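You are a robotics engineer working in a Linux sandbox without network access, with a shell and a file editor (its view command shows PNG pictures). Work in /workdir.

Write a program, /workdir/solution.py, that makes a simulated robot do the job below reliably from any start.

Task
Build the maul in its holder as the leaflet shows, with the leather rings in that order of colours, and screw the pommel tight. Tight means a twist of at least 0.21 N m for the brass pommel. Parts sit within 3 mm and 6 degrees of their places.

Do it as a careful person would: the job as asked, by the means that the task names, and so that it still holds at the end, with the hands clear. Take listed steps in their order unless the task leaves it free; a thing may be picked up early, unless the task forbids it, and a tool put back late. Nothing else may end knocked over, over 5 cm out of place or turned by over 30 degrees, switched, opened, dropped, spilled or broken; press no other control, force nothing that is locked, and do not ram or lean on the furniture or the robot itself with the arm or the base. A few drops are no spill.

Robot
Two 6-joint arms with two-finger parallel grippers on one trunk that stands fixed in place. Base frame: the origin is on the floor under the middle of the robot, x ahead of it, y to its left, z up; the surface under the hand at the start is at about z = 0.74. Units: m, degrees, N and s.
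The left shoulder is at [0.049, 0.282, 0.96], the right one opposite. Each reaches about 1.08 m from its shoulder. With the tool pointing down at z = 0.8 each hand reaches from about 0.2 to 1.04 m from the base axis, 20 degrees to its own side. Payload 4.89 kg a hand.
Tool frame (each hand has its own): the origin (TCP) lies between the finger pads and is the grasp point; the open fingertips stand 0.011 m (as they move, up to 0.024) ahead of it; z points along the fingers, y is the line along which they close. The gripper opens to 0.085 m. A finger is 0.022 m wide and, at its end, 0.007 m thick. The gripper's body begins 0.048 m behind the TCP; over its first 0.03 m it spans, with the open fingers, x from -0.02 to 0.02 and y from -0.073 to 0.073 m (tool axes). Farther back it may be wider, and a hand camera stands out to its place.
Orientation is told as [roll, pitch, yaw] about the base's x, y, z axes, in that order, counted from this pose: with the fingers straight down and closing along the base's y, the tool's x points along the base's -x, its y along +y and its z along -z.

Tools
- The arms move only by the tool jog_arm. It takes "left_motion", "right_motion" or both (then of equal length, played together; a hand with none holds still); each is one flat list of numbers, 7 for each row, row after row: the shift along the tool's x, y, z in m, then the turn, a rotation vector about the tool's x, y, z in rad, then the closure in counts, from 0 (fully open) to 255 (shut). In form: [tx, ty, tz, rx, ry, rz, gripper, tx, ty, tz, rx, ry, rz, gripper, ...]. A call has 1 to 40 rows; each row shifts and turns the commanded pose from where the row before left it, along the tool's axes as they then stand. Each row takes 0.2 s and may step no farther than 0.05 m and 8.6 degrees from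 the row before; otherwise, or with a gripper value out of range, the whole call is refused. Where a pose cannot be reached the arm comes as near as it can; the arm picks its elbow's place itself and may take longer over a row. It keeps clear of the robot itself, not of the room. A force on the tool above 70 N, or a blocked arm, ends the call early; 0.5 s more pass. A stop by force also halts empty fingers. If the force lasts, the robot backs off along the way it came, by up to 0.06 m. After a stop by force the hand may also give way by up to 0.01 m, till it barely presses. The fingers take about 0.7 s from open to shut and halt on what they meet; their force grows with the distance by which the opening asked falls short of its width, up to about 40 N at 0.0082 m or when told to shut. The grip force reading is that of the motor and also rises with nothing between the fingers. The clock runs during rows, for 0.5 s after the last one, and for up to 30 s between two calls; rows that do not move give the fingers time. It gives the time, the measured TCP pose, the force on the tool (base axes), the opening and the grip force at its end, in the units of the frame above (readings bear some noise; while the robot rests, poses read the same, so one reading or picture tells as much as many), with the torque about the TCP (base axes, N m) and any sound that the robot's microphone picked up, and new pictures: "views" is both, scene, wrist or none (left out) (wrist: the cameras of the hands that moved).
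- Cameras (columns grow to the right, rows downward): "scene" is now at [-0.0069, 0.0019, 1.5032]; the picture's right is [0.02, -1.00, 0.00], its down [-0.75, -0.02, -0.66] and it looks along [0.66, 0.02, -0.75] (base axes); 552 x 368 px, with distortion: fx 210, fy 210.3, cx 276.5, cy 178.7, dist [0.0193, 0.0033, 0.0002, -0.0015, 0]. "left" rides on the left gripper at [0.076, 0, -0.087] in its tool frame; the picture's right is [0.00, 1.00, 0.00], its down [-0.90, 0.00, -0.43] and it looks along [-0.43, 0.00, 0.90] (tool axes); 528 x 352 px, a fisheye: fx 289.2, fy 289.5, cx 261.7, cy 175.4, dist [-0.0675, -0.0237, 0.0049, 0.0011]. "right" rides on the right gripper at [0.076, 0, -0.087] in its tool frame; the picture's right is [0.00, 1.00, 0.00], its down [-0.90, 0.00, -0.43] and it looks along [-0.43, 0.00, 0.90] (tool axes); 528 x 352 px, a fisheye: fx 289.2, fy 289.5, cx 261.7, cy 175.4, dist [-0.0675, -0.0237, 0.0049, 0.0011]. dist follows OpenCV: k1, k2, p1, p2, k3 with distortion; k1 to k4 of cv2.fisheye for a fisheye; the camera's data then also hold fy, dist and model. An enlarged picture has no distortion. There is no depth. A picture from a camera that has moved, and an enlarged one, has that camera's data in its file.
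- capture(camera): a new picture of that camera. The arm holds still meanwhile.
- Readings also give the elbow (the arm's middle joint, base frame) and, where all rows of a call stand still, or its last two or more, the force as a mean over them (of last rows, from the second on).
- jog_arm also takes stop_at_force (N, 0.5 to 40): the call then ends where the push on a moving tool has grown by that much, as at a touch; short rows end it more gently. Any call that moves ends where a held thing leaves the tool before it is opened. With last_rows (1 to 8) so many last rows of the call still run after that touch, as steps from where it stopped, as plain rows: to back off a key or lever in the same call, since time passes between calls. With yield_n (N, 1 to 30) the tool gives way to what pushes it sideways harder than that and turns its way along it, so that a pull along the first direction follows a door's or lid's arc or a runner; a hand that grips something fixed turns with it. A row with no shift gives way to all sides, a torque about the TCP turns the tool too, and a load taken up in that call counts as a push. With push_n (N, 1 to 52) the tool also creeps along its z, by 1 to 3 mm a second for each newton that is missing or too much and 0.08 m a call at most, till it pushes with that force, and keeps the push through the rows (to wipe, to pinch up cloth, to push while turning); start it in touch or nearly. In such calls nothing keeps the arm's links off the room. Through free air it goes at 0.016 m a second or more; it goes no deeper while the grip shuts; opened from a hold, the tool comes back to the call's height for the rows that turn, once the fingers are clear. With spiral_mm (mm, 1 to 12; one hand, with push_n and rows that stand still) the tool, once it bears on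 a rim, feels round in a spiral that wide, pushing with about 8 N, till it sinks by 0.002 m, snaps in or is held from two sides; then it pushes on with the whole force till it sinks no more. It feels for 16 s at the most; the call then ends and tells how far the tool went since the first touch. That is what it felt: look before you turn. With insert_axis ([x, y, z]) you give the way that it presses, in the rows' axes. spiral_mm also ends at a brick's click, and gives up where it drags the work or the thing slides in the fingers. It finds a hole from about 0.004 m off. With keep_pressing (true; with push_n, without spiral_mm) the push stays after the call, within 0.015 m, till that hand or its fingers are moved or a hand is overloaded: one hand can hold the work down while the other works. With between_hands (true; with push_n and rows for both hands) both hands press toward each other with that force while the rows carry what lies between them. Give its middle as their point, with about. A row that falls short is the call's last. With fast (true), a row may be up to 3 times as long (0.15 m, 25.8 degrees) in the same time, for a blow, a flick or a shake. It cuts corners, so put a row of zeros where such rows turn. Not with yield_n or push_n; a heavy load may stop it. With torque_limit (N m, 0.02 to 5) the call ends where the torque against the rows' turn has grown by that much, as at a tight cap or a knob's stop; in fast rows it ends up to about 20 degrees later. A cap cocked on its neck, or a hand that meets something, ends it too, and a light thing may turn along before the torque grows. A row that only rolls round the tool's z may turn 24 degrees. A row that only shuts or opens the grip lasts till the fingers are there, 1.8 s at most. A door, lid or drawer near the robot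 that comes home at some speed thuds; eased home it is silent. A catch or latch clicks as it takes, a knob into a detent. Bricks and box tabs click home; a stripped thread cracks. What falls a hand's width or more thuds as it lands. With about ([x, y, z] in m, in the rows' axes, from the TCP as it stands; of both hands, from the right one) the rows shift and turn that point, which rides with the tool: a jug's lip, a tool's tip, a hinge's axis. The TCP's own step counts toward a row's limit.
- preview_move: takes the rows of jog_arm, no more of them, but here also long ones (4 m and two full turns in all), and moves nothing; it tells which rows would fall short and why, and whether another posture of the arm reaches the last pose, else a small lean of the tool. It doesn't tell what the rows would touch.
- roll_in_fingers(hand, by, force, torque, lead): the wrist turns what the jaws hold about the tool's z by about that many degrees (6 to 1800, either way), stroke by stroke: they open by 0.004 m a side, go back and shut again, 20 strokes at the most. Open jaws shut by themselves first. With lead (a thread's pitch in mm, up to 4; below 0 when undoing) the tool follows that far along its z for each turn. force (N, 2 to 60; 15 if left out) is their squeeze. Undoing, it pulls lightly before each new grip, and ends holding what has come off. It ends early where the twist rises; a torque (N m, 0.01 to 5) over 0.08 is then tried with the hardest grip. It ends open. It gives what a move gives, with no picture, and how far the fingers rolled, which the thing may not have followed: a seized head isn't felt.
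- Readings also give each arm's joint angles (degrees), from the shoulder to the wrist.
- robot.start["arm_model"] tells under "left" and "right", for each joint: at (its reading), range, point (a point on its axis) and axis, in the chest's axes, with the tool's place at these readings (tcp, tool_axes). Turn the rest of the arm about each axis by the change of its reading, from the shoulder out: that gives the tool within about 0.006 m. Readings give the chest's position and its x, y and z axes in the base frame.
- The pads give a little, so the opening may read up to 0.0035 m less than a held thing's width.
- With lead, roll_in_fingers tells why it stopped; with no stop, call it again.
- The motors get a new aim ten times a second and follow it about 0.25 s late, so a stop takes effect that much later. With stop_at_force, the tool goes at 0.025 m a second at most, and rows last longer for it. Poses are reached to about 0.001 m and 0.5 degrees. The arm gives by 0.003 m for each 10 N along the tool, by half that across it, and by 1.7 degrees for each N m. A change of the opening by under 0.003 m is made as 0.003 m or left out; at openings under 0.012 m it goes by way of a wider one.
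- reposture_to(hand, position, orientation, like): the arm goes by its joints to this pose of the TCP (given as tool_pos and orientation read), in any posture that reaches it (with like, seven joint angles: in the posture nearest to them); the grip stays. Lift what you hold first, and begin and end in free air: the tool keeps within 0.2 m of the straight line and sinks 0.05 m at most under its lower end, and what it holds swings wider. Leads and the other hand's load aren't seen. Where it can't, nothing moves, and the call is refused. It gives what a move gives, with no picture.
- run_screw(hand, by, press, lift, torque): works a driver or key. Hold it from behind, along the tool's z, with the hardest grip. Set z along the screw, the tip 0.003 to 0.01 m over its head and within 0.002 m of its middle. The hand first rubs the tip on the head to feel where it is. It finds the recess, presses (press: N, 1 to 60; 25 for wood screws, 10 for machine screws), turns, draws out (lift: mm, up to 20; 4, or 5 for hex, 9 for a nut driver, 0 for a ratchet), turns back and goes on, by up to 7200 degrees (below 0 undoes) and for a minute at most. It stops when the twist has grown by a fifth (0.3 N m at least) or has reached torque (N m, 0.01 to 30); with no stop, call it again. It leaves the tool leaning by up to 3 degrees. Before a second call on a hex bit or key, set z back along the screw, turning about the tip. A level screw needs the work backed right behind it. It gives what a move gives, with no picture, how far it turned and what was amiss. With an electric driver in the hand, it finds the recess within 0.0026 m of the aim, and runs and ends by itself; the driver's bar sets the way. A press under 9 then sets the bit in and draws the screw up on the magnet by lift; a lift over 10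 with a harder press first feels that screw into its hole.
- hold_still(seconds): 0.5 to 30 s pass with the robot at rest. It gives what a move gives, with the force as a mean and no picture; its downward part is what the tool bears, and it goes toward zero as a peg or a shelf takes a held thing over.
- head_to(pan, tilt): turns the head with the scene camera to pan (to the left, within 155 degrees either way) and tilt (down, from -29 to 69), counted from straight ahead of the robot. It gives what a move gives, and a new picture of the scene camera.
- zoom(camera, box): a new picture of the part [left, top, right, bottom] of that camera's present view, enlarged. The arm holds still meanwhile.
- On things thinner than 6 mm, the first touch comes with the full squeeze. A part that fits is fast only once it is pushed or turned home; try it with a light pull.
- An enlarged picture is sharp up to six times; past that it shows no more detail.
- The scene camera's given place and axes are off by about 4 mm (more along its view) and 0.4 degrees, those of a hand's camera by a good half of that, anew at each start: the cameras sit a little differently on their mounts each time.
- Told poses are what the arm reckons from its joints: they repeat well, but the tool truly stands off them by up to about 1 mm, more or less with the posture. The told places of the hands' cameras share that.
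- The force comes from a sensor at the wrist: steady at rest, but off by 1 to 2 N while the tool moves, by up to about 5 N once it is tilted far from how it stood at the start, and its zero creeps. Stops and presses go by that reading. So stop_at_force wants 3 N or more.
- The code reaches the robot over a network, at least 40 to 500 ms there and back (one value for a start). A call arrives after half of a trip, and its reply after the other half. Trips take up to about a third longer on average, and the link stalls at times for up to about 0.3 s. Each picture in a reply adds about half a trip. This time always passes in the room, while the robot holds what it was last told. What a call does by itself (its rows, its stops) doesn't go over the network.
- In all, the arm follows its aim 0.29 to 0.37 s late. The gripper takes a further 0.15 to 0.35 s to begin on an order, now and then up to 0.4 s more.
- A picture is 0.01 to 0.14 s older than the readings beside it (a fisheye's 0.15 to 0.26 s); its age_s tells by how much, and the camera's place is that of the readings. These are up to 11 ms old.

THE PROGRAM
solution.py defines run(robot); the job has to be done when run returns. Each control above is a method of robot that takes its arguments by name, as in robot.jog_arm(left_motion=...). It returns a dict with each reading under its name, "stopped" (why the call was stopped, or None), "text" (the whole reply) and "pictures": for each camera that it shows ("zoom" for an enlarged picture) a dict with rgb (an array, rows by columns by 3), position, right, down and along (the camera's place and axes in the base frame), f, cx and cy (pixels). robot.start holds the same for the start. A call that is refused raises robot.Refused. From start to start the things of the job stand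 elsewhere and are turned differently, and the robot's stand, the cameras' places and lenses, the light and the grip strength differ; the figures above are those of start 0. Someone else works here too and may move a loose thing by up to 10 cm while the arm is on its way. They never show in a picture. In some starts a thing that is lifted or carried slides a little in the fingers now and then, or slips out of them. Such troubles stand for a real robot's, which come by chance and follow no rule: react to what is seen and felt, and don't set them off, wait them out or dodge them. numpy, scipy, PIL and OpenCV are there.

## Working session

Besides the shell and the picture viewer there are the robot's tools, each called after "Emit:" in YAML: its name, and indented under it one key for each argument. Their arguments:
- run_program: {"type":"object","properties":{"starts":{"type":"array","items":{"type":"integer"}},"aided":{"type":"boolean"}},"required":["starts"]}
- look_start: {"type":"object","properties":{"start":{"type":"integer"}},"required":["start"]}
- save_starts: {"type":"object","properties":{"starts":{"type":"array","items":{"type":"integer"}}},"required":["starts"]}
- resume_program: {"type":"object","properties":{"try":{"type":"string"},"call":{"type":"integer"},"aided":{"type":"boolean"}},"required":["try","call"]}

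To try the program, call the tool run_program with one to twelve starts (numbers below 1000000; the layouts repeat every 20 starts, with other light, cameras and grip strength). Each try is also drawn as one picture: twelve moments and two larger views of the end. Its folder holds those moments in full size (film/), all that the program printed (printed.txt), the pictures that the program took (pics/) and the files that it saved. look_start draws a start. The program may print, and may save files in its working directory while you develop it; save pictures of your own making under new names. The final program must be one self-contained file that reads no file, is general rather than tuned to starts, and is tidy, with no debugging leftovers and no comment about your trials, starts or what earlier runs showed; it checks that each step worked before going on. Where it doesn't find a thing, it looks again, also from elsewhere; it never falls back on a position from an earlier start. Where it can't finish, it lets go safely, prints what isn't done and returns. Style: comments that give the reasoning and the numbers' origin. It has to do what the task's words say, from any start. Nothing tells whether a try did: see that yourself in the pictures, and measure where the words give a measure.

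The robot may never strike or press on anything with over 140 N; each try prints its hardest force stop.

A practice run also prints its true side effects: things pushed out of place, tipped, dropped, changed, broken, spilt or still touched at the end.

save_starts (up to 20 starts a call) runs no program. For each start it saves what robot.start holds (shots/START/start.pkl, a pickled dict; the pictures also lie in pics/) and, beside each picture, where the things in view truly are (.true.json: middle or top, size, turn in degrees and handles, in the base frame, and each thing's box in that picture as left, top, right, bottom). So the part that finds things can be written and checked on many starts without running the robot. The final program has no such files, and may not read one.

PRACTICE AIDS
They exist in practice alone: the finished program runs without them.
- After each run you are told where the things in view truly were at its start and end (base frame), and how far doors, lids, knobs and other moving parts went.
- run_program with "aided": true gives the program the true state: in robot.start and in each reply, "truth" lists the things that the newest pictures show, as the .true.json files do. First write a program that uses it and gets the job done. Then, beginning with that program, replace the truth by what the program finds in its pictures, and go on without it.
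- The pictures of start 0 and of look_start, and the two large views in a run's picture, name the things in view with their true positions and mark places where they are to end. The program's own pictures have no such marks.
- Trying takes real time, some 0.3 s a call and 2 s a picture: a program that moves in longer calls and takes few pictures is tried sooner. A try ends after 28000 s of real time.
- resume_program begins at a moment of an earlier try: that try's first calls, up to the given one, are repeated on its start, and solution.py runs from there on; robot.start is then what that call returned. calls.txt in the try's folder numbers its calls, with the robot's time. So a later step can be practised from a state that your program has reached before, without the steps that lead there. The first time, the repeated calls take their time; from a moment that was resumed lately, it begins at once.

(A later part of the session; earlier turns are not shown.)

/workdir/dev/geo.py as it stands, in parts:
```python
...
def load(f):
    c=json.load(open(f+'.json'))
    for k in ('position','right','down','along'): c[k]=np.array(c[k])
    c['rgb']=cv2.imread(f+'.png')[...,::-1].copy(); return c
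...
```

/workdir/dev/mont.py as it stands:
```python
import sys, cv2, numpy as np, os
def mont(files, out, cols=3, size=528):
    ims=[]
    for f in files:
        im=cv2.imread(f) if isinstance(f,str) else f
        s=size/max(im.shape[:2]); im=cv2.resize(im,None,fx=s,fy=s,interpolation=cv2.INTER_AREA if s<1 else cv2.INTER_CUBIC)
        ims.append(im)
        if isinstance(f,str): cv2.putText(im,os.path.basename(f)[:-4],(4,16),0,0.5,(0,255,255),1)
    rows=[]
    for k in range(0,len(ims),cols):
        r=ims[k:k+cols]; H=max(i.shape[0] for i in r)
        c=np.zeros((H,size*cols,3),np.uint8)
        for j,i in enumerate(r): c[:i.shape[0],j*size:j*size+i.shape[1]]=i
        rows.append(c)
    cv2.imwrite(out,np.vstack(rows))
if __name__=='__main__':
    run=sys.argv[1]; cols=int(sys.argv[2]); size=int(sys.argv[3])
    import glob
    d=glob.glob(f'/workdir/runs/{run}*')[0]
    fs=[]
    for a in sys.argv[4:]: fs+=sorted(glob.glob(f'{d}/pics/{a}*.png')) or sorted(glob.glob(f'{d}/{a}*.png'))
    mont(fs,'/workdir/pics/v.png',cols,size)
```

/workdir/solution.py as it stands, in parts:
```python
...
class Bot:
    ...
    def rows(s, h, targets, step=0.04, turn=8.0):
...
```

```bash
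cd /workdir; cat > dev/lib1.py <<'EOF'
import numpy as np, cv2, pickle
from scipy.spatial.transform import Rotation as Rot
R0 = np.diag([-1.0, 1.0, -1.0])
CAM = np.array([0.076, 0, -0.087])
def hand_rot(yaw=0.0, tilt=0.0):
    return Rot.from_euler('ZY', [yaw, -tilt], degrees=True).as_matrix() @ R0
def rpy2R(o):
    return Rot.from_euler('xyz', o, degrees=True).as_matrix() @ R0
class Bot:
    def __init__(s, robot):
        s.r = robot; s.last = robot.start; s.grip = {'left':0,'right':0}
        s.cmd={h:s.pose(h) for h in s.grip}; s.pics={}
        s.scene=robot.start['pictures']['scene']
    def pose(s, h):
        return np.array(s.last[h+'_tool_pos'], float), rpy2R(s.last[h+'_orientation'])
    def call(s, name, **kw):
        r = getattr(s.r, name)(**kw)
        if 'left_tool_pos' in r: s.last = r
        if 'scene' in r.get('pictures',{}): s.scene=r['pictures']['scene']
        return r
    def sync(s,h): s.cmd[h]=s.pose(h)
    def go(s, h, q=None, Q=None, g=None, step=0.04, still=2, **kw):
        if g is not None: s.grip[h]=g
        p,R=s.cmd[h]; Q=R if Q is None else Q; q=p if q is None else np.array(q,float)
        rv = Rot.from_matrix(R.T@Q).as_rotvec()
        n = int(max(1, np.ceil(np.linalg.norm(q-p)/step), np.ceil(np.degrees(np.linalg.norm(rv))/8)))
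        d=(q-p)/n; dR=Rot.from_rotvec(rv/n).as_matrix(); rows=[]
        for i in range(n):
            rows.append(list(R.T@d)+list(rv/n)+[s.grip[h]]); R=R@dR
        rows+=[[0]*6+[s.grip[h]]]*still
        s.cmd[h]=(q,Q)
        for i in range(0,len(rows),40):
            r = s.call('jog_arm', **{h+'_motion':[float(v) for row in rows[i:i+40] for v in row]}, **kw)
            if r['stopped']: print('STOP', r['stopped']); s.sync(h); break
        m,M = s.pose(h)
        print(h,'go',np.round(q,4),'err',np.round((m-q)*1000,1), np.round(np.degrees(Rot.from_matrix(M@Q.T).as_rotvec()),2),'F',r[h+'_wrist_force'],'w',r[h+'_grip_width'],r[h+'_finger_force'],'t',r['time_s'], r.get('sound',''))
        return r
    def zoom_at(s, cam, P, half, tag=None):
        if cam=='scene': c = s.scene
        else:
            p,R = s.pose(cam)
            c = dict(s.r.start['pictures'][cam]); c['position']=p+R@CAM; c['right']=R@[0,1,0]; c['down']=R@[-0.902,0,-0.431]; c['along']=R@[-0.431,0,0.902]
        u,v = project(c, P)
        H,W = c['rgb'].shape[:2]
        hw,hh = half if isinstance(half,tuple) else (half,half)
        u=min(max(u,hw),W-hw); v=min(max(v,hh),H-hh)
        r = s.r.zoom(camera=cam, box=[int(round(x)) for x in (u-hw,v-hh,u+hw,v+hh)])
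        z=r['pictures']['zoom']
        if tag: s.pics[tag]=dict(z,cam=cam,state={k:v for k,v in s.last.items() if k not in('pictures','text','arm_model')})
        return z
    def save(s): pickle.dump(s.pics,open('pics.pkl','wb'))
def project(c,P):
    d=np.asarray(P,float)-c['position']
    x,y,z=d@c['right'],d@c['down'],d@c['along']
    a,b=x/z,y/z
    r=np.hypot(a,b)
    if c.get('model')=='fisheye':
        t=np.arctan(r); k=c['dist']; s=t*(1+k[0]*t**2+k[1]*t**4+k[2]*t**6+k[3]*t**8)/np.maximum(r,1e-9)
    elif c.get('model')=='radial':
        k=c['dist']; s=1+k[0]*r**2+k[1]*r**4
    else: s=1
    return c['cx']+c['f']*a*s, c['cy']+c.get('fy',c['f'])*b*s
def truth(r,name):
    t=r['truth']
    t=t['things'] if isinstance(t,dict) else t
    return [x for x in t if x['name']==name]
EOF
cat > dev/e4.py <<'EOF'
def run(robot):
    b=Bot(robot)
    b.go('left',[0.52,0.44,1.12],hand_rot(0,0))
    b.go('right',[0.52,-0.44,1.12],hand_rot(0,0))
    r=b.call('head_to',pan=0,tilt=50)
    b.pics['scene']=b.scene
    b.pics['truth']=r['truth']
    b.zoom_at('scene',[0.62,0,0.74],(160,107),'wide')
    for i,(x,y) in enumerate([(0.72,0.24),(0.72,-0.24),(0.42,0.21),(0.42,-0.21)]):
        b.zoom_at('scene',[x,y,0.74],(63,42),f't{i}')
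    b.zoom_at('scene',[0.88,0.03,0.87],(69,46),'leaflet')
    b.save()
EOF
cat dev/lib1.py dev/e4.py > solution.py
```

```text
(no output)
```

Emit:
run_program:
  starts: [0,1,2,3,5,7,9,12,13,15,17,18]
  aided: true

```text
start 0: the program ran to its end; ended at 7 s after 9 calls; force stops 0; side effects: none; picture: runs/007_start0/film.png
truly, at the start (base frame, m): core rod middle [0.671, 0.141, 0.84], turned -3.0 degrees; maul head middle [0.557, 0.194, 0.771], turned -12.0 degrees; brass ferrule middle [0.684, -0.113, 0.746], turned 171.0 degrees; leather ring middle [0.607, -0.087, 0.745], turned -33.0 degrees; leather ring middle [0.525, -0.035, 0.745], turned -28.0 degrees; leather ring middle [0.587, -0.174, 0.745], turned -97.0 degrees; leather ring middle [0.64, 0.242, 0.745], turned 89.0 degrees; leather ring middle [0.75, -0.012, 0.745], turned -103.0 degrees; leather ring middle [0.465, 0.081, 0.745], turned -145.0 degrees; leather ring middle [0.739, -0.236, 0.745], turned -126.0 degrees; leather ring middle [0.659, -0.257, 0.745], turned 123.0 degrees; leather ring middle [0.488, 0.218, 0.745], turned 24.0 degrees; brass pommel middle [0.648, -0.189, 0.752], turned 16.0 degrees; pony jaw middle [0.558, -0.389, 0.831], turned -90.0 degrees; silver concho middle [0.705, 0.332, 0.762], turned 90.0 degrees; pony jaw middle [0.48, -0.389, 0.831], turned -90.0 degrees
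truly, at the end (base frame, m): core rod middle [0.671, 0.141, 0.84], turned -3.0 degrees; maul head middle [0.557, 0.194, 0.771], turned -12.0 degrees; brass ferrule middle [0.684, -0.113, 0.746], turned 171.0 degrees; leather ring middle [0.607, -0.087, 0.745], turned -33.0 degrees; leather ring middle [0.525, -0.035, 0.745], turned -28.0 degrees; leather ring middle [0.587, -0.174, 0.745], turned -97.0 degrees; leather ring middle [0.64, 0.242, 0.745], turned 89.0 degrees; leather ring middle [0.75, -0.012, 0.745], turned -103.0 degrees; leather ring middle [0.465, 0.081, 0.745], turned -145.0 degrees; leather ring middle [0.739, -0.236, 0.745], turned -126.0 degrees; leather ring middle [0.659, -0.257, 0.745], turned 123.0 degrees; leather ring middle [0.488, 0.218, 0.745], turned 24.0 degrees; brass pommel middle [0.648, -0.189, 0.752], turned 16.0 degrees; pony jaw middle [0.558, -0.389, 0.831], turned -90.0 degrees; pony jaw middle [0.48, -0.389, 0.831], turned -90.0 degrees; spacer block middle [0.402, -0.395, 0.793], turned -90.0 degrees
left go [0.52 0.44 1.12] err [0.5 0.  0. ] [-0.1 -0.1  0.2] F [0.9, -0.5, 0.3] w 0.0851 0.0 t 2.3 
right go [ 0.52 -0.44  1.12] err [-0.2 -0.1  0.3] [0.  0.  0.1] F [0.7, -0.2, 1.4] w 0.0851 0.1 t 4.4

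start 1: the program ran to its end; ended at 10 s after 9 calls; force stops 0; side effects: none; picture: runs/007_start1/film.png
truly, at the start (base frame, m): core rod middle [0.414, 0.009, 0.84], turned 80.0 degrees; maul head middle [0.743, 0.034, 0.771], turned -123.0 degrees; brass ferrule middle [0.532, 0.152, 0.746], turned 37.0 degrees; leather ring middle [0.686, -0.124, 0.745], turned -115.0 degrees; leather ring middle [0.56, -0.093, 0.745], turned 101.0 degrees; leather ring middle [0.574, 0.275, 0.745], turned -178.0 degrees; leather ring middle [0.715, 0.359, 0.745], turned -32.0 degrees; leather ring middle [0.564, 0.01, 0.745], turned 112.0 degrees; leather ring middle [0.433, 0.197, 0.745], turned 143.0 degrees; leather ring middle [0.491, -0.096, 0.745], turned -158.0 degrees; leather ring middle [0.66, 0.288, 0.745], turned 100.0 degrees; leather ring middle [0.766, 0.29, 0.745], turned -102.0 degrees; brass pommel middle [0.625, -0.016, 0.752], turned 1.0 degrees; pony jaw middle [0.558, -0.289, 0.831], turned -90.0 degrees; pony jaw middle [0.48, -0.289, 0.831], turned -90.0 degrees; silver concho middle [0.705, 0.432, 0.762], turned 90.0 degrees
truly, at the end (base frame, m): core rod middle [0.414, 0.009, 0.84], turned 80.0 degrees; maul head middle [0.743, 0.034, 0.771], turned -123.0 degrees; brass ferrule middle [0.532, 0.152, 0.746], turned 37.0 degrees; leather ring middle [0.686, -0.124, 0.745], turned -115.0 degrees; leather ring middle [0.56, -0.093, 0.745], turned 101.0 degrees; leather ring middle [0.574, 0.275, 0.745], turned -178.0 degrees; leather ring middle [0.715, 0.359, 0.745], turned -32.0 degrees; leather ring middle [0.564, 0.01, 0.745], turned 112.0 degrees; leather ring middle [0.433, 0.197, 0.745], turned 143.0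 degrees; leather ring middle [0.491, -0.096, 0.745], turned -158.0 degrees; leather ring middle [0.66, 0.288, 0.745], turned 100.0 degrees; leather ring middle [0.766, 0.29, 0.745], turned -102.0 degrees; brass pommel middle [0.625, -0.016, 0.752], turned 1.0 degrees; pony jaw middle [0.558, -0.289, 0.831], turned -90.0 degrees; pony jaw middle [0.48, -0.289, 0.831], turned -90.0 degrees; spacer block middle [0.402, -0.295, 0.793], turned -90.0 degrees
left go [0.52 0.44 1.12] err [ 0.  -0.1 -0.2] [0. 0. 0.] F [-0.6, 0.0, 0.1] w 0.0853 0.1 t 2.4 
right go [ 0.52 -0.44  1.12] err [-0.7  0.4 -0.6] [0. 0. 0.] F [-0.2, -0.2, 0.0] w 0.0853 0.0 t 5.2

start 2: the program ran to its end; ended at 7 s after 9 calls; force stops 0; side effects: none; picture: runs/007_start2/film.png
truly, at the start (base frame, m): core rod middle [0.719, 0.164, 0.84], turned 60.0 degrees; maul head middle [0.459, 0.054, 0.771], turned -146.0 degrees; brass ferrule middle [0.364, -0.186, 0.746], turned 61.0 degrees; leather ring middle [0.604, 0.19, 0.745], turned 5.0 degrees; leather ring middle [0.429, 0.179, 0.745], turned -170.0 degrees; leather ring middle [0.637, -0.043, 0.745], turned 136.0 degrees; leather ring middle [0.72, 0.043, 0.745], turned -124.0 degrees; leather ring middle [0.449, -0.133, 0.745], turned 155.0 degrees; leather ring middle [0.561, 0.295, 0.745], turned -96.0 degrees; leather ring middle [0.564, -0.078, 0.745], turned 22.0 degrees; leather ring middle [0.55, -0.138, 0.745], turned -119.0 degrees; leather ring middle [0.557, -0.016, 0.745], turned 77.0 degrees; brass pommel middle [0.552, 0.198, 0.752], turned -86.0 degrees; pony jaw middle [0.508, -0.339, 0.831], turned -90.0 degrees; pony jaw middle [0.43, -0.339, 0.831], turned -90.0 degrees; silver concho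 middle [0.655, 0.382, 0.762], turned 90.0 degrees
truly, at the end (base frame, m): core rod middle [0.719, 0.164, 0.84], turned 60.0 degrees; maul head middle [0.459, 0.054, 0.771], turned -146.0 degrees; brass ferrule middle [0.364, -0.186, 0.746], turned 61.0 degrees; leather ring middle [0.604, 0.19, 0.745], turned 5.0 degrees; leather ring middle [0.429, 0.179, 0.745], turned -170.0 degrees; leather ring middle [0.637, -0.043, 0.745], turned 136.0 degrees; leather ring middle [0.72, 0.043, 0.745], turned -124.0 degrees; leather ring middle [0.449, -0.133, 0.745], turned 155.0 degrees; leather ring middle [0.561, 0.295, 0.745], turned -96.0 degrees; leather ring middle [0.564, -0.078, 0.745], turned 22.0 degrees; leather ring middle [0.55, -0.138, 0.745], turned -119.0 degrees; leather ring middle [0.557, -0.016, 0.745], turned 77.0 degrees; brass pommel middle [0.552, 0.198, 0.752], turned -86.0 degrees; pony jaw middle [0.508, -0.339, 0.831], turned -90.0 degrees; pony jaw middle [0.43, -0.339, 0.831], turned -90.0 degrees; spacer block middle [0.352, -0.345, 0.793], turned -90.0 degrees
left go [0.52 0.44 1.12] err [ 0.2  0.  -0.1] [ 0.   0.  -0.1] F [-0.1, -0.4, 0.4] w 0.0851 0.0 t 1.9 
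right go [ 0.52 -0.44  1.12] err [0.4 0.4 0.2] [0. 0. 0.] F [-0.3, 0.3, 0.8] w 0.0851 0.0 t 5.1

start 3: the program ran to its end; ended at 8 s after 9 calls; force stops 0; side effects: none; picture: runs/007_start3/film.png
truly, at the start (base frame, m): core rod middle [0.354, -0.226, 0.84], turned -106.0 degrees; maul head middle [0.656, -0.096, 0.771], turned 32.0 degrees; brass ferrule middle [0.751, -0.222, 0.746], turned -53.0 degrees; leather ring middle [0.679, -0.264, 0.745], turned -54.0 degrees; leather ring middle [0.721, 0.029, 0.745], turned 180.0 degrees; leather ring middle [0.656, 0.173, 0.745], turned -169.0 degrees; leather ring middle [0.468, 0.029, 0.745], turned -6.0 degrees; leather ring middle [0.566, -0.18, 0.745], turned 165.0 degrees; leather ring middle [0.42, 0.165, 0.745], turned -7.0 degrees; leather ring middle [0.477, -0.074, 0.745], turned 49.0 degrees; leather ring middle [0.482, 0.167, 0.745], turned -139.0 degrees; leather ring middle [0.691, 0.108, 0.745], turned 45.0 degrees; brass pommel middle [0.737, -0.083, 0.752], turned 153.0 degrees; pony jaw middle [0.508, -0.389, 0.831], turned -90.0 degrees; pony jaw middle [0.43, -0.389, 0.831], turned -90.0 degrees; spacer block middle [0.352, -0.395, 0.793], turned -90.0 degrees
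truly, at the end (base frame, m): core rod middle [0.354, -0.226, 0.84], turned -106.0 degrees; maul head middle [0.656, -0.096, 0.771], turned 32.0 degrees; brass ferrule middle [0.751, -0.222, 0.746], turned -53.0 degrees; leather ring middle [0.679, -0.264, 0.745], turned -54.0 degrees; leather ring middle [0.721, 0.029, 0.745], turned 180.0 degrees; leather ring middle [0.656, 0.173, 0.745], turned -169.0 degrees; leather ring middle [0.468, 0.029, 0.745], turned -6.0 degrees; leather ring middle [0.566, -0.18, 0.745], turned 165.0 degrees; leather ring middle [0.42, 0.165, 0.745], turned -7.0 degrees; leather ring middle [0.477, -0.074, 0.745], turned 49.0 degrees; leather ring middle [0.482, 0.167, 0.745], turned -139.0 degrees; leather ring middle [0.691, 0.108, 0.745], turned 45.0 degrees; brass pommel middle [0.737, -0.083, 0.752], turned 153.0 degrees; pony jaw middle [0.508, -0.389, 0.831], turned -90.0 degrees; pony jaw middle [0.43, -0.389, 0.831], turned -90.0 degrees; spacer block middle [0.352, -0.395, 0.793], turned -90.0 degrees
left go [0.52 0.44 1.12] err [ 0.4 -0.3 -0.5] [0. 0. 0.] F [-0.3, -0.2, 0.0] w 0.0853 0.0 t 3.1 
right go [ 0.52 -0.44  1.12] err [-0.7 -0.5 -0.1] [-0.1 -0.1  0.1] F [0.0, 0.1, 0.2] w 0.0853 0.1 t 4.9

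start 5: the program ran to its end; ended at 9 s after 9 calls; force stops 0; side effects: none; picture: runs/007_start5/film.png
truly, at the start (base frame, m): core rod middle [0.457, -0.082, 0.84], turned -151.0 degrees; maul head middle [0.365, 0.201, 0.771], turned 30.0 degrees; brass ferrule middle [0.721, -0.164, 0.746], turned -128.0 degrees; leather ring middle [0.722, 0.037, 0.745], turned -18.0 degrees; leather ring middle [0.694, 0.103, 0.745], turned 121.0 degrees; leather ring middle [0.439, 0.012, 0.745], turned 11.0 degrees; leather ring middle [0.582, 0.273, 0.745], turned 13.0 degrees; leather ring middle [0.721, -0.247, 0.745], turned -119.0 degrees; leather ring middle [0.616, 0.146, 0.745], turned 160.0 degrees; leather ring middle [0.491, -0.161, 0.745], turned -69.0 degrees; leather ring middle [0.626, -0.216, 0.745], turned 61.0 degrees; leather ring middle [0.554, -0.113, 0.745], turned -15.0 degrees; brass pommel middle [0.494, 0.004, 0.752], turned 11.0 degrees; pony jaw middle [0.508, -0.389, 0.831], turned -90.0 degrees; pony jaw middle [0.43, -0.389, 0.831], turned -90.0 degrees; jaw rack middle [0.43, -0.395, 0.752], turned -90.0 degrees
truly, at the end (base frame, m): core rod middle [0.457, -0.082, 0.84], turned -151.0 degrees; maul head middle [0.365, 0.201, 0.771], turned 30.0 degrees; brass ferrule middle [0.721, -0.164, 0.746], turned -128.0 degrees; leather ring middle [0.722, 0.037, 0.745], turned -18.0 degrees; leather ring middle [0.694, 0.103, 0.745], turned 121.0 degrees; leather ring middle [0.439, 0.012, 0.745], turned 11.0 degrees; leather ring middle [0.582, 0.273, 0.745], turned 13.0 degrees; leather ring middle [0.721, -0.247, 0.745], turned -119.0 degrees; leather ring middle [0.616, 0.146, 0.745], turned 160.0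 degrees; leather ring middle [0.491, -0.161, 0.745], turned -69.0 degrees; leather ring middle [0.626, -0.216, 0.745], turned 61.0 degrees; leather ring middle [0.554, -0.113, 0.745], turned -15.0 degrees; brass pommel middle [0.494, 0.004, 0.752], turned 11.0 degrees; pony jaw middle [0.508, -0.389, 0.831], turned -90.0 degrees; pony jaw middle [0.43, -0.389, 0.831], turned -90.0 degrees; spacer block middle [0.352, -0.395, 0.793], turned -90.0 degrees
left go [0.52 0.44 1.12] err [-0.4 -0.4  0.5] [0. 0. 0.] F [-0.5, 0.2, -0.1] w 0.0853 0.1 t 2.4 
right go [ 0.52 -0.44  1.12] err [-0.2  0.2  0. ] [-0.   0.1  0.1] F [0.0, -0.5, 0.2] w 0.0853 0.0 t 4.7

start 7: the program ran to its end; ended at 8 s after 9 calls; force stops 0; side effects: none; picture: runs/007_start7/film.png
truly, at the start (base frame, m): core rod middle [0.685, -0.199, 0.84], turned 62.0 degrees; maul head middle [0.678, 0.096, 0.771], turned -78.0 degrees; brass ferrule middle [0.753, -0.098, 0.746], turned 3.0 degrees; leather ring middle [0.489, -0.312, 0.745], turned 61.0 degrees; leather ring middle [0.765, 0.055, 0.745], turned 89.0 degrees; leather ring middle [0.424, -0.135, 0.745], turned -69.0 degrees; leather ring middle [0.571, 0.029, 0.745], turned 178.0 degrees; leather ring middle [0.563, -0.366, 0.745], turned -159.0 degrees; leather ring middle [0.579, -0.174, 0.745], turned -97.0 degrees; leather ring middle [0.531, -0.106, 0.745], turned 69.0 degrees; leather ring middle [0.741, -0.265, 0.745], turned 144.0 degrees; leather ring middle [0.59, 0.103, 0.745], turned -149.0 degrees; brass pommel middle [0.502, -0.181, 0.752], turned 113.0 degrees; pony jaw middle [0.558, -0.489, 0.831], turned -90.0 degrees; pony jaw middle [0.48, -0.489, 0.831], turned -90.0 degrees; silver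 concho middle [0.705, 0.232, 0.762], turned 90.0 degrees
truly, at the end (base frame, m): core rod middle [0.685, -0.199, 0.84], turned 62.0 degrees; maul head middle [0.678, 0.096, 0.771], turned -78.0 degrees; brass ferrule middle [0.753, -0.098, 0.746], turned 3.0 degrees; leather ring middle [0.489, -0.312, 0.745], turned 61.0 degrees; leather ring middle [0.765, 0.055, 0.745], turned 89.0 degrees; leather ring middle [0.424, -0.135, 0.745], turned -69.0 degrees; leather ring middle [0.571, 0.029, 0.745], turned 178.0 degrees; leather ring middle [0.563, -0.366, 0.745], turned -159.0 degrees; leather ring middle [0.579, -0.174, 0.745], turned -97.0 degrees; leather ring middle [0.531, -0.106, 0.745], turned 69.0 degrees; leather ring middle [0.741, -0.265, 0.745], turned 144.0 degrees; leather ring middle [0.59, 0.103, 0.745], turned -149.0 degrees; brass pommel middle [0.502, -0.181, 0.752], turned 113.0 degrees; pony jaw middle [0.558, -0.489, 0.831], turned -90.0 degrees; pony jaw middle [0.48, -0.489, 0.831], turned -90.0 degrees; spacer block middle [0.402, -0.495, 0.793], turned -90.0 degrees
left go [0.52 0.44 1.12] err [-0.1 -0.6  0.5] [ 0.  -0.1  0. ] F [-0.3, -0.3, -0.2] w 0.0851 0.1 t 3.4 
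right go [ 0.52 -0.44  1.12] err [ 0.3  0.  -0.5] [0. 0. 0.] F [0.0, -0.1, -0.4] w 0.0851 0.0 t 5.2

start 9: the program ran to its end; ended at 7 s after 9 calls; force stops 0; side effects: none; picture: runs/007_start9/film.png
truly, at the start (base frame, m): core rod middle [0.633, -0.146, 0.84], turned 51.0 degrees; maul head middle [0.553, 0.173, 0.771], turned 177.0 degrees; brass ferrule middle [0.557, -0.083, 0.746], turned 44.0 degrees; leather ring middle [0.469, -0.029, 0.745], turned -130.0 degrees; leather ring middle [0.498, 0.241, 0.745], turned -10.0 degrees; leather ring middle [0.507, -0.162, 0.745], turned -148.0 degrees; leather ring middle [0.337, 0.151, 0.745], turned 177.0 degrees; leather ring middle [0.427, 0.035, 0.745], turned -139.0 degrees; leather ring middle [0.665, 0.195, 0.745], turned 11.0 degrees; leather ring middle [0.679, 0.124, 0.745], turned 40.0 degrees; leather ring middle [0.45, 0.146, 0.745], turned -170.0 degrees; leather ring middle [0.377, 0.239, 0.745], turned 120.0 degrees; brass pommel middle [0.34, -0.096, 0.752], turned -72.0 degrees; pony jaw middle [0.508, -0.389, 0.831], turned -90.0 degrees; pony jaw middle [0.43, -0.389, 0.831], turned -90.0 degrees; silver concho middle [0.655, 0.332, 0.762], turned 90.0 degrees
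truly, at the end (base frame, m): core rod middle [0.633, -0.146, 0.84], turned 51.0 degrees; maul head middle [0.553, 0.173, 0.771], turned 177.0 degrees; brass ferrule middle [0.557, -0.083, 0.746], turned 44.0 degrees; leather ring middle [0.469, -0.029, 0.745], turned -130.0 degrees; leather ring middle [0.498, 0.241, 0.745], turned -10.0 degrees; leather ring middle [0.507, -0.162, 0.745], turned -148.0 degrees; leather ring middle [0.337, 0.151, 0.745], turned 177.0 degrees; leather ring middle [0.427, 0.035, 0.745], turned -139.0 degrees; leather ring middle [0.665, 0.195, 0.745], turned 11.0 degrees; leather ring middle [0.679, 0.124, 0.745], turned 40.0 degrees; leather ring middle [0.45, 0.146, 0.745], turned -170.0 degrees; leather ring middle [0.377, 0.239, 0.745], turned 120.0 degrees; brass pommel middle [0.34, -0.096, 0.752], turned -72.0 degrees; pony jaw middle [0.508, -0.389, 0.831], turned -90.0 degrees; pony jaw middle [0.43, -0.389, 0.831], turned -90.0 degrees; spacer block middle [0.352, -0.395, 0.793], turned -90.0 degrees
left go [0.52 0.44 1.12] err [ 0.5 -0.8  0.2] [0. 0. 0.] F [0.3, -0.7, -0.3] w 0.0851 0.1 t 2.5 
right go [ 0.52 -0.44  1.12] err [-0.6 -0.4  0.3] [0. 0. 0.] F [0.8, -0.3, 0.1] w 0.0851 0.0 t 5.1

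start 12: the program ran to its end; ended at 8 s after 9 calls; force stops 0; side effects: none; picture: runs/007_start12/film.png
truly, at the start (base frame, m): core rod middle [0.435, -0.149, 0.84], turned -125.0 degrees; maul head middle [0.514, 0.37, 0.771], turned -75.0 degrees; brass ferrule middle [0.572, -0.113, 0.746], turned 161.0 degrees; leather ring middle [0.724, -0.034, 0.745], turned 114.0 degrees; leather ring middle [0.444, 0.051, 0.745], turned 33.0 degrees; leather ring middle [0.445, 0.149, 0.745], turned -98.0 degrees; leather ring middle [0.513, 0.07, 0.745], turned -38.0 degrees; leather ring middle [0.63, -0.005, 0.745], turned 87.0 degrees; leather ring middle [0.501, 0.213, 0.745], turned 40.0 degrees; leather ring middle [0.369, 0.004, 0.745], turned -61.0 degrees; leather ring middle [0.59, 0.269, 0.745], turned -44.0 degrees; leather ring middle [0.672, 0.367, 0.745], turned -126.0 degrees; brass pommel middle [0.717, 0.182, 0.752], turned -111.0 degrees; pony jaw middle [0.508, -0.289, 0.831], turned -90.0 degrees; pony jaw middle [0.43, -0.289, 0.831], turned -90.0 degrees; silver concho middle [0.655, 0.432, 0.762], turned 90.0 degrees
truly, at the end (base frame, m): core rod middle [0.435, -0.149, 0.84], turned -125.0 degrees; maul head middle [0.514, 0.37, 0.771], turned -75.0 degrees; brass ferrule middle [0.572, -0.113, 0.746], turned 161.0 degrees; leather ring middle [0.724, -0.034, 0.745], turned 114.0 degrees; leather ring middle [0.444, 0.051, 0.745], turned 33.0 degrees; leather ring middle [0.445, 0.149, 0.745], turned -98.0 degrees; leather ring middle [0.513, 0.07, 0.745], turned -38.0 degrees; leather ring middle [0.63, -0.005, 0.745], turned 87.0 degrees; leather ring middle [0.501, 0.213, 0.745], turned 40.0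 degrees; leather ring middle [0.369, 0.004, 0.745], turned -61.0 degrees; leather ring middle [0.59, 0.269, 0.745], turned -44.0 degrees; leather ring middle [0.672, 0.367, 0.745], turned -126.0 degrees; brass pommel middle [0.717, 0.182, 0.752], turned -111.0 degrees; pony jaw middle [0.508, -0.289, 0.831], turned -90.0 degrees; pony jaw middle [0.43, -0.289, 0.831], turned -90.0 degrees; stitching pony leaflet middle [0.699, -0.545, 0.873], turned -90.0 degrees
left go [0.52 0.44 1.12] err [-0.2 -0.3 -0.1] [0.  0.  0.1] F [0.2, 0.8, 0.3] w 0.0851 0.1 t 2.2 
right go [ 0.52 -0.44  1.12] err [0.1 0.  0.4] [0. 0. 0.] F [-0.4, 0.2, -0.1] w 0.0851 0.0 t 4.7

start 13: the program ran to its end; ended at 7 s after 9 calls; force stops 0; side effects: none; picture: runs/007_start13/film.png
truly, at the start (base frame, m): core rod middle [0.454, -0.12, 0.84], turned -109.0 degrees; maul head middle [0.707, 0.236, 0.771], turned -30.0 degrees; brass ferrule middle [0.852, -0.123, 0.746], turned 79.0 degrees; leather ring middle [0.471, -0.21, 0.745], turned 156.0 degrees; leather ring middle [0.528, -0.083, 0.745], turned 60.0 degrees; leather ring middle [0.74, -0.01, 0.745], turned 46.0 degrees; leather ring middle [0.424, 0.154, 0.745], turned -87.0 degrees; leather ring middle [0.738, 0.152, 0.745], turned 17.0 degrees; leather ring middle [0.481, 0.059, 0.745], turned 160.0 degrees; leather ring middle [0.737, -0.175, 0.745], turned 130.0 degrees; leather ring middle [0.525, 0.158, 0.745], turned -125.0 degrees; leather ring middle [0.605, 0.243, 0.745], turned 68.0 degrees; brass pommel middle [0.679, -0.096, 0.752], turned -53.0 degrees; pony jaw middle [0.558, -0.339, 0.831], turned -90.0 degrees; pony jaw middle [0.48, -0.339, 0.831], turned -90.0 degrees; spacer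 block middle [0.402, -0.345, 0.793], turned -90.0 degrees
truly, at the end (base frame, m): core rod middle [0.454, -0.12, 0.84], turned -109.0 degrees; maul head middle [0.707, 0.236, 0.771], turned -30.0 degrees; brass ferrule middle [0.852, -0.123, 0.746], turned 79.0 degrees; leather ring middle [0.471, -0.21, 0.745], turned 156.0 degrees; leather ring middle [0.528, -0.083, 0.745], turned 60.0 degrees; leather ring middle [0.74, -0.01, 0.745], turned 46.0 degrees; leather ring middle [0.424, 0.154, 0.745], turned -87.0 degrees; leather ring middle [0.738, 0.152, 0.745], turned 17.0 degrees; leather ring middle [0.481, 0.059, 0.745], turned 160.0 degrees; leather ring middle [0.737, -0.175, 0.745], turned 130.0 degrees; leather ring middle [0.525, 0.158, 0.745], turned -125.0 degrees; leather ring middle [0.605, 0.243, 0.745], turned 68.0 degrees; brass pommel middle [0.679, -0.096, 0.752], turned -53.0 degrees; pony jaw middle [0.558, -0.339, 0.831], turned -90.0 degrees; pony jaw middle [0.48, -0.339, 0.831], turned -90.0 degrees; spacer block middle [0.402, -0.345, 0.793], turned -90.0 degrees
left go [0.52 0.44 1.12] err [-0.3  0.3 -0.1] [-0.1  0.1  0.1] F [0.2, -0.8, 0.0] w 0.0853 0.1 t 3.0 
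right go [ 0.52 -0.44  1.12] err [0.5 0.5 0.2] [0. 0. 0.] F [0.0, 0.2, -0.6] w 0.0853 0.0 t 5.2

start 15: the program ran to its end; ended at 7 s after 9 calls; force stops 0; side effects: none; picture: runs/007_start15/film.png
truly, at the start (base frame, m): core rod middle [0.521, -0.052, 0.84], turned -8.0 degrees; maul head middle [0.758, 0.213, 0.771], turned 79.0 degrees; brass ferrule middle [0.587, -0.254, 0.746], turned 155.0 degrees; leather ring middle [0.394, -0.061, 0.745], turned 54.0 degrees; leather ring middle [0.438, 0.182, 0.745], turned 21.0 degrees; leather ring middle [0.681, 0.026, 0.745], turned -40.0 degrees; leather ring middle [0.548, 0.104, 0.745], turned -67.0 degrees; leather ring middle [0.518, -0.285, 0.745], turned 24.0 degrees; leather ring middle [0.632, 0.126, 0.745], turned 174.0 degrees; leather ring middle [0.644, -0.135, 0.745], turned -167.0 degrees; leather ring middle [0.467, -0.168, 0.745], turned 53.0 degrees; leather ring middle [0.49, 0.038, 0.745], turned 122.0 degrees; brass pommel middle [0.57, -0.164, 0.752], turned -141.0 degrees; pony jaw middle [0.508, -0.439, 0.831], turned -90.0 degrees; silver concho middle [0.655, 0.282, 0.762], turned 90.0 degrees; pony jaw middle [0.43, -0.439, 0.831], turned -90.0 degrees
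truly, at the end (base frame, m): core rod middle [0.521, -0.052, 0.84], turned -8.0 degrees; maul head middle [0.758, 0.213, 0.771], turned 79.0 degrees; brass ferrule middle [0.587, -0.254, 0.746], turned 155.0 degrees; leather ring middle [0.394, -0.061, 0.745], turned 54.0 degrees; leather ring middle [0.438, 0.182, 0.745], turned 21.0 degrees; leather ring middle [0.681, 0.026, 0.745], turned -40.0 degrees; leather ring middle [0.548, 0.104, 0.745], turned -67.0 degrees; leather ring middle [0.518, -0.285, 0.745], turned 24.0 degrees; leather ring middle [0.632, 0.126, 0.745], turned 174.0 degrees; leather ring middle [0.644, -0.135, 0.745], turned -167.0 degrees; leather ring middle [0.467, -0.168, 0.745], turned 53.0 degrees; leather ring middle [0.49, 0.038, 0.745], turned 122.0 degrees; brass pommel middle [0.57, -0.164, 0.752], turned -141.0 degrees; pony jaw middle [0.508, -0.439, 0.831], turned -90.0 degrees; pony jaw middle [0.43, -0.439, 0.831], turned -90.0 degrees; spacer block middle [0.352, -0.445, 0.793], turned -90.0 degrees
left go [0.52 0.44 1.12] err [ 0.  -0.5 -0.1] [-0.1  0.   0. ] F [0.3, 0.7, 0.1] w 0.0851 0.0 t 2.9 
right go [ 0.52 -0.44  1.12] err [-0.4  0.1 -0.2] [0. 0. 0.] F [-0.2, -0.1, -0.6] w 0.0851 0.0 t 5.0

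start 17: the program ran to its end; ended at 8 s after 9 calls; force stops 0; side effects: none; picture: runs/007_start17/film.png
truly, at the start (base frame, m): core rod middle [0.803, -0.051, 0.84], turned -115.0 degrees; maul head middle [0.476, -0.001, 0.771], turned -87.0 degrees; brass ferrule middle [0.675, -0.221, 0.746], turned 119.0 degrees; leather ring middle [0.701, -0.059, 0.745], turned 39.0 degrees; leather ring middle [0.827, 0.114, 0.745], turned 97.0 degrees; leather ring middle [0.688, -0.124, 0.745], turned 177.0 degrees; leather ring middle [0.514, -0.109, 0.745], turned 59.0 degrees; leather ring middle [0.599, 0.024, 0.745], turned 44.0 degrees; leather ring middle [0.564, -0.044, 0.745], turned -94.0 degrees; leather ring middle [0.672, 0.227, 0.745], turned 81.0 degrees; leather ring middle [0.74, -0.218, 0.745], turned -28.0 degrees; leather ring middle [0.766, 0.132, 0.745], turned -165.0 degrees; brass pommel middle [0.766, -0.121, 0.752], turned 25.0 degrees; pony jaw middle [0.608, -0.389, 0.831], turned -90.0 degrees; pony jaw middle [0.53, -0.389, 0.831], turned -90.0 degrees; silver concho middle [0.755, 0.332, 0.762], turned 90.0 degrees
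truly, at the end (base frame, m): core rod middle [0.803, -0.051, 0.84], turned -115.0 degrees; maul head middle [0.476, -0.001, 0.771], turned -87.0 degrees; brass ferrule middle [0.675, -0.221, 0.746], turned 119.0 degrees; leather ring middle [0.701, -0.059, 0.745], turned 39.0 degrees; leather ring middle [0.827, 0.114, 0.745], turned 97.0 degrees; leather ring middle [0.688, -0.124, 0.745], turned 177.0 degrees; leather ring middle [0.514, -0.109, 0.745], turned 59.0 degrees; leather ring middle [0.599, 0.024, 0.745], turned 44.0 degrees; leather ring middle [0.564, -0.044, 0.745], turned -94.0 degrees; leather ring middle [0.672, 0.227, 0.745], turned 81.0 degrees; leather ring middle [0.74, -0.218, 0.745], turned -28.0 degrees; leather ring middle [0.766, 0.132, 0.745], turned -165.0 degrees; brass pommel middle [0.766, -0.121, 0.752], turned 25.0 degrees; pony jaw middle [0.53, -0.389, 0.831], turned -90.0 degrees; pony jaw middle [0.608, -0.389, 0.831], turned -90.0 degrees; spacer block middle [0.452, -0.395, 0.793], turned -90.0 degrees
left go [0.52 0.44 1.12] err [-0.3 -0.3  0.4] [-0.1  0.  -0.1] F [-0.1, -0.5, -0.3] w 0.0853 0.0 t 2.8 
right go [ 0.52 -0.44  1.12] err [-0.5  0.2  0.2] [ 0.  -0.1  0.1] F [0.4, 0.5, -0.3] w 0.0853 0.1 t 5.3

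start 18: the program ran to its end; ended at 10 s after 9 calls; force stops 0; side effects: none; picture: runs/007_start18/film.png
truly, at the start (base frame, m): core rod middle [0.605, 0.012, 0.84], turned 55.0 degrees; maul head middle [0.8, 0.132, 0.771], turned -77.0 degrees; brass ferrule middle [0.765, -0.195, 0.746], turned -103.0 degrees; leather ring middle [0.77, -0.08, 0.745], turned -175.0 degrees; leather ring middle [0.805, 0.05, 0.745], turned -20.0 degrees; leather ring middle [0.532, -0.134, 0.745], turned 62.0 degrees; leather ring middle [0.689, 0.152, 0.745], turned -120.0 degrees; leather ring middle [0.489, -0.244, 0.745], turned -50.0 degrees; leather ring middle [0.563, 0.205, 0.745], turned -34.0 degrees; leather ring middle [0.636, -0.184, 0.745], turned -159.0 degrees; leather ring middle [0.586, 0.086, 0.745], turned -115.0 degrees; leather ring middle [0.772, 0.237, 0.745], turned 95.0 degrees; brass pommel middle [0.683, -0.097, 0.752], turned -102.0 degrees; pony jaw middle [0.608, -0.389, 0.831], turned -90.0 degrees; pony jaw middle [0.53, -0.389, 0.831], turned -90.0 degrees; jaw rack middle [0.53, -0.395, 0.752], turned -90.0 degrees
truly, at the end (base frame, m): core rod middle [0.605, 0.012, 0.84], turned 55.0 degrees; maul head middle [0.8, 0.132, 0.771], turned -77.0 degrees; brass ferrule middle [0.765, -0.195, 0.746], turned -103.0 degrees; leather ring middle [0.77, -0.08, 0.745], turned -175.0 degrees; leather ring middle [0.805, 0.05, 0.745], turned -20.0 degrees; leather ring middle [0.532, -0.134, 0.745], turned 62.0 degrees; leather ring middle [0.689, 0.152, 0.745], turned -120.0 degrees; leather ring middle [0.489, -0.244, 0.745], turned -50.0 degrees; leather ring middle [0.563, 0.205, 0.745], turned -34.0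 degrees; leather ring middle [0.636, -0.184, 0.745], turned -159.0 degrees; leather ring middle [0.586, 0.086, 0.745], turned -115.0 degrees; leather ring middle [0.772, 0.237, 0.745], turned 95.0 degrees; brass pommel middle [0.683, -0.097, 0.752], turned -102.0 degrees; pony jaw middle [0.53, -0.389, 0.831], turned -90.0 degrees; pony jaw middle [0.608, -0.389, 0.831], turned -90.0 degrees; spacer block middle [0.452, -0.395, 0.793], turned -90.0 degrees
left go [0.52 0.44 1.12] err [-0.3  0.3 -0.7] [0. 0. 0.] F [-0.6, -0.6, 0.1] w 0.0853 0.1 t 2.2 
right go [ 0.52 -0.44  1.12] err [ 0.3  0.1 -0.1] [0. 0. 0.] F [-0.3, 0.3, -0.6] w 0.0853 0.1 t 4.8
```

```bash
cd /workdir; ls runs/007_start0; python3 - <<'EOF'
import sys,glob,pickle,cv2; sys.path.insert(0,'dev')
from mont import mont
ims=[]
for s in [0,1,2,3,5,7,9,12,13,15,17,18]:
    d=pickle.load(open(f'runs/007_start{s}/pics.pkl','rb'))
    ims.append(d['leaflet']['rgb'][40:330,60:500,::-1].copy())
mont(ims,'pics/v.png',4,420)
d=pickle.load(open(f'runs/007_start7/pics.pkl','rb'))
mont([d[k]['rgb'][...,::-1].copy() for k in ['scene','t0','t1','wide','t2','t3']],'pics/v2.png',3,552)
EOF
```

```text
calls.txt
film
film.png
pics
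pics.pkl
printed.txt
solution.py
```

View /workdir/pics/v.png

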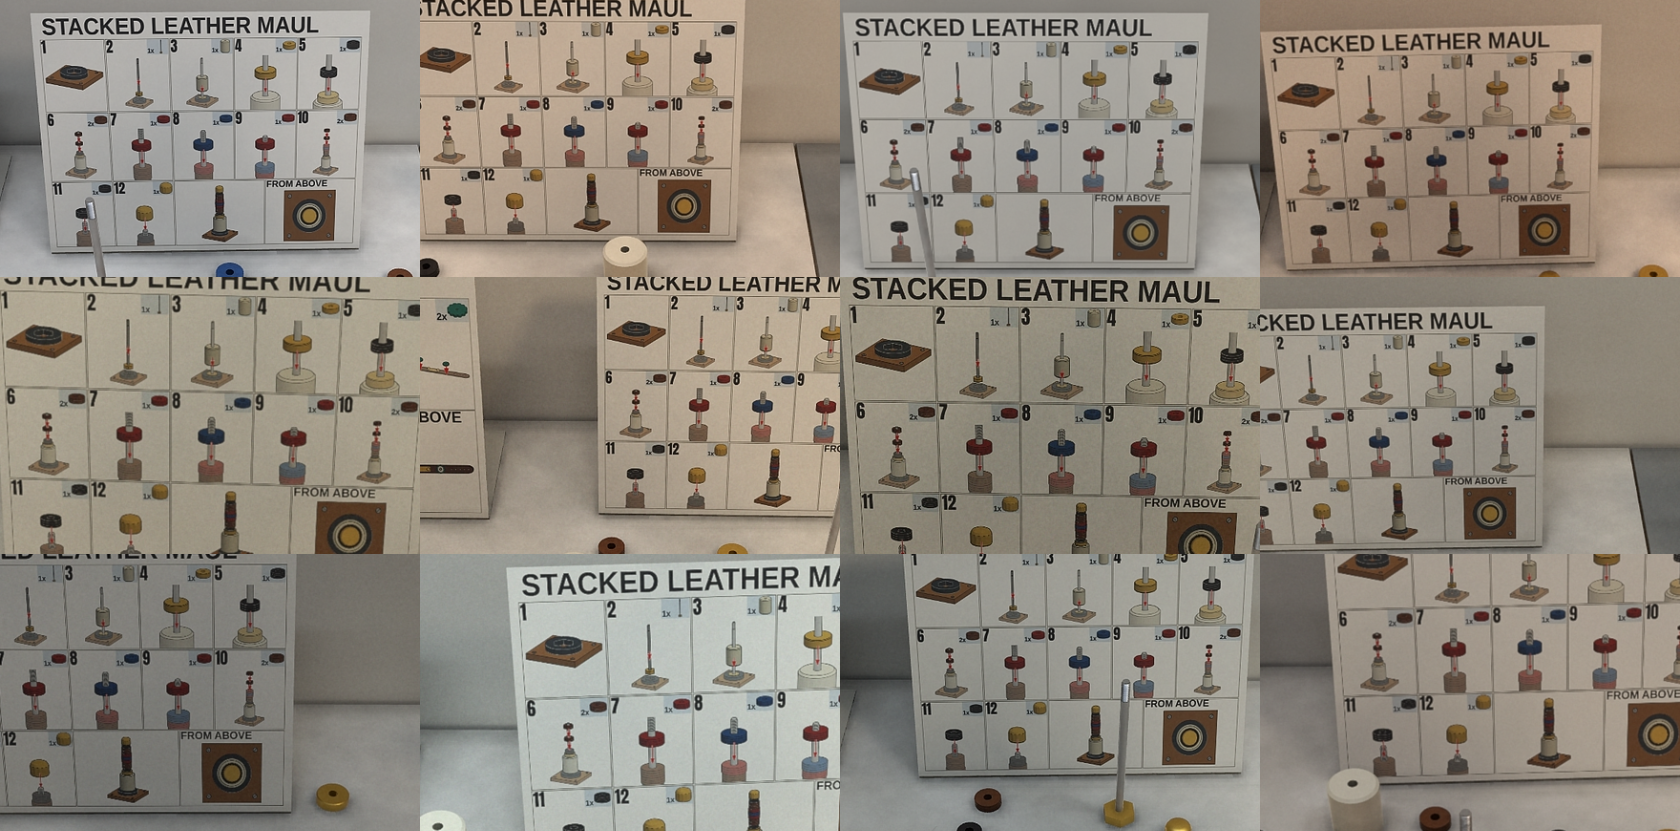

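View /workdir/pics/v2.png

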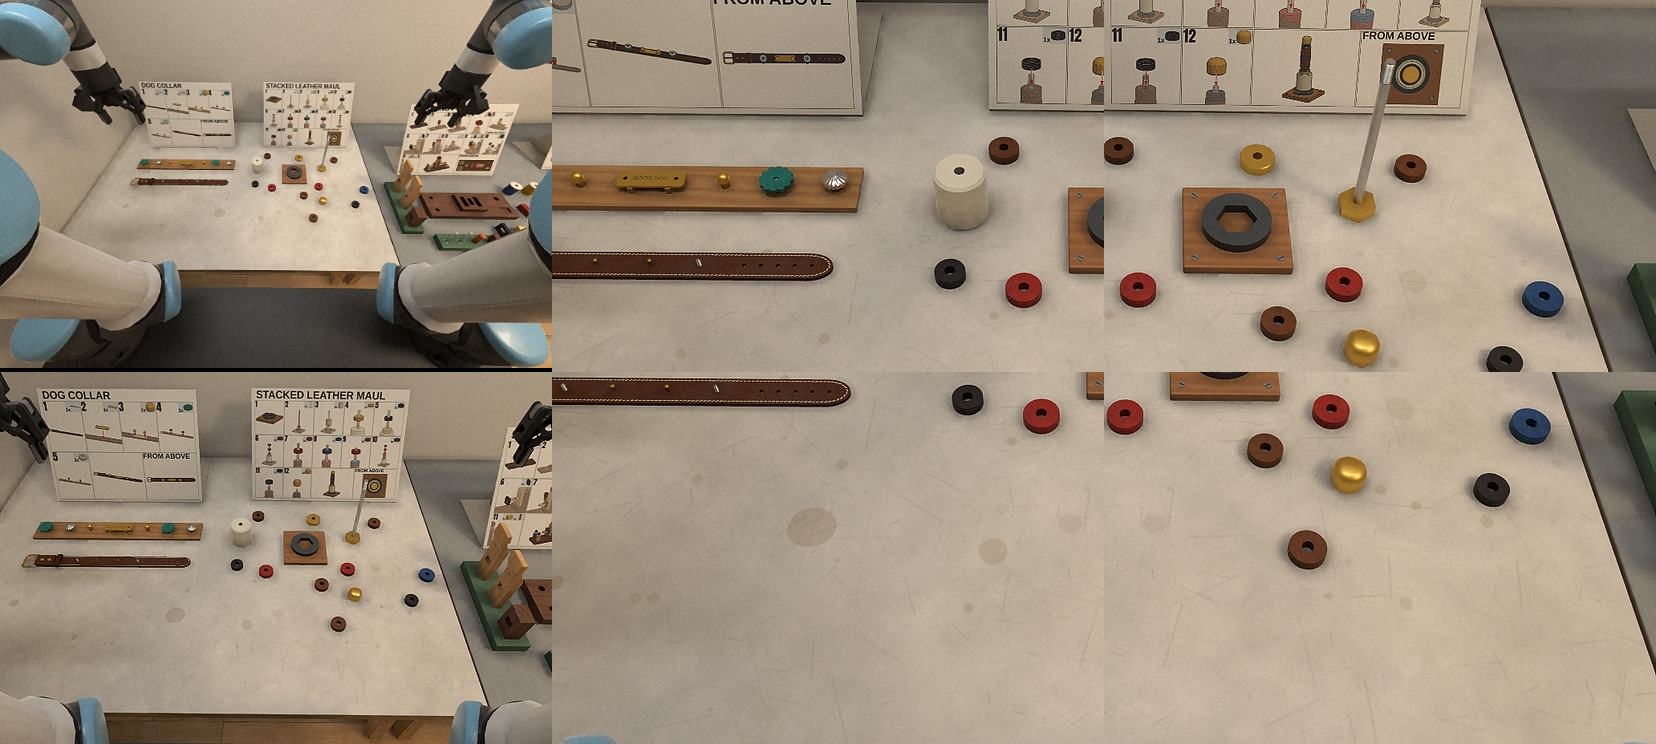

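```bash
cd /workdir; cat > dev/e5.py <<'EOF'
def run(robot):
    b=Bot(robot)
    T=robot.start['truth']; T=T['things'] if isinstance(T,dict) else T
    pj=max([t['centre'] for t in T if t['name']=='pony jaw'])
    H=np.array([pj[0]+0.091,pj[1]+0.42,0.764])
    b.go('left',[0.52,0.44,1.12],hand_rot(0,0))
    b.go('right',[0.52,-0.44,1.12],hand_rot(0,0))
    b.pics['truth']=T; b.pics['H']=H
    for h,s in (('left',1),('right',-1)):
        b.go(h,[0.5,s*0.2,1.05],hand_rot(0,0))
        for g in (0,90,150,220):
            b.go(h,g=g,still=7)
            p,R=b.pose(h)
            w=b.last[h+'_grip_width']
            b.zoom_at(h,p+R@[0,0,0.01],(int(w*1100+45),50),f'{h}_fing{g}')
        b.go(h,g=0)
        for i,(yaw,tilt,z,ox,oy) in enumerate([(0,0,0.99,0.03,0),(80,0,0.99,0.03,0),(-80,0,0.99,0.03,0),(0,0,1.15,0.0,0),(0,37,1.0,-0.15,0),(-s*45,37,1.0,-0.15,0),(0,-25,0.99,0.12,0),(0,0,0.99,0.0,0.12),(0,0,0.99,0.0,-0.12)]):
            R=hand_rot(yaw,tilt); o=Rot.from_euler('z',yaw,degrees=True).apply([ox,oy,0])
            b.go(h,[H[0]+o[0],H[1]+o[1],z],R)
            b.zoom_at(h,H,48,f'{h}_cal{i}')
        if h=='right':
            for k,t in enumerate(T):
                if t['name'] in('maul head','brass ferrule','brass pommel','core rod') or k in (3,4,6,7):
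                    c=np.array(t['centre']); 
                    for j,(yaw,tilt,d) in enumerate([(0,0,0.06),(0,37,-0.08)]):
                        b.go(h,[c[0]+d,c[1],0.98],hand_rot(yaw,tilt))
                        b.zoom_at(h,[c[0],c[1],0.75 if 'rod' in t['name'] else c[2]],44,f'part{k}_{j}')
                        if 'rod' in t['name']: b.zoom_at(h,[c[0],c[1],0.93],44,f'tip{k}_{j}')
        b.go(h,[0.52,s*0.44,1.12],hand_rot(0,0))
    b.save()
EOF
sed -i 's/^        print(h,.go./        if s.verbose: print(h,"go"/; s/s.pics={}/s.pics={}; s.verbose=False/' dev/lib1.py
cat dev/lib1.py dev/e5.py > solution.py
```

```text
(no output)
```

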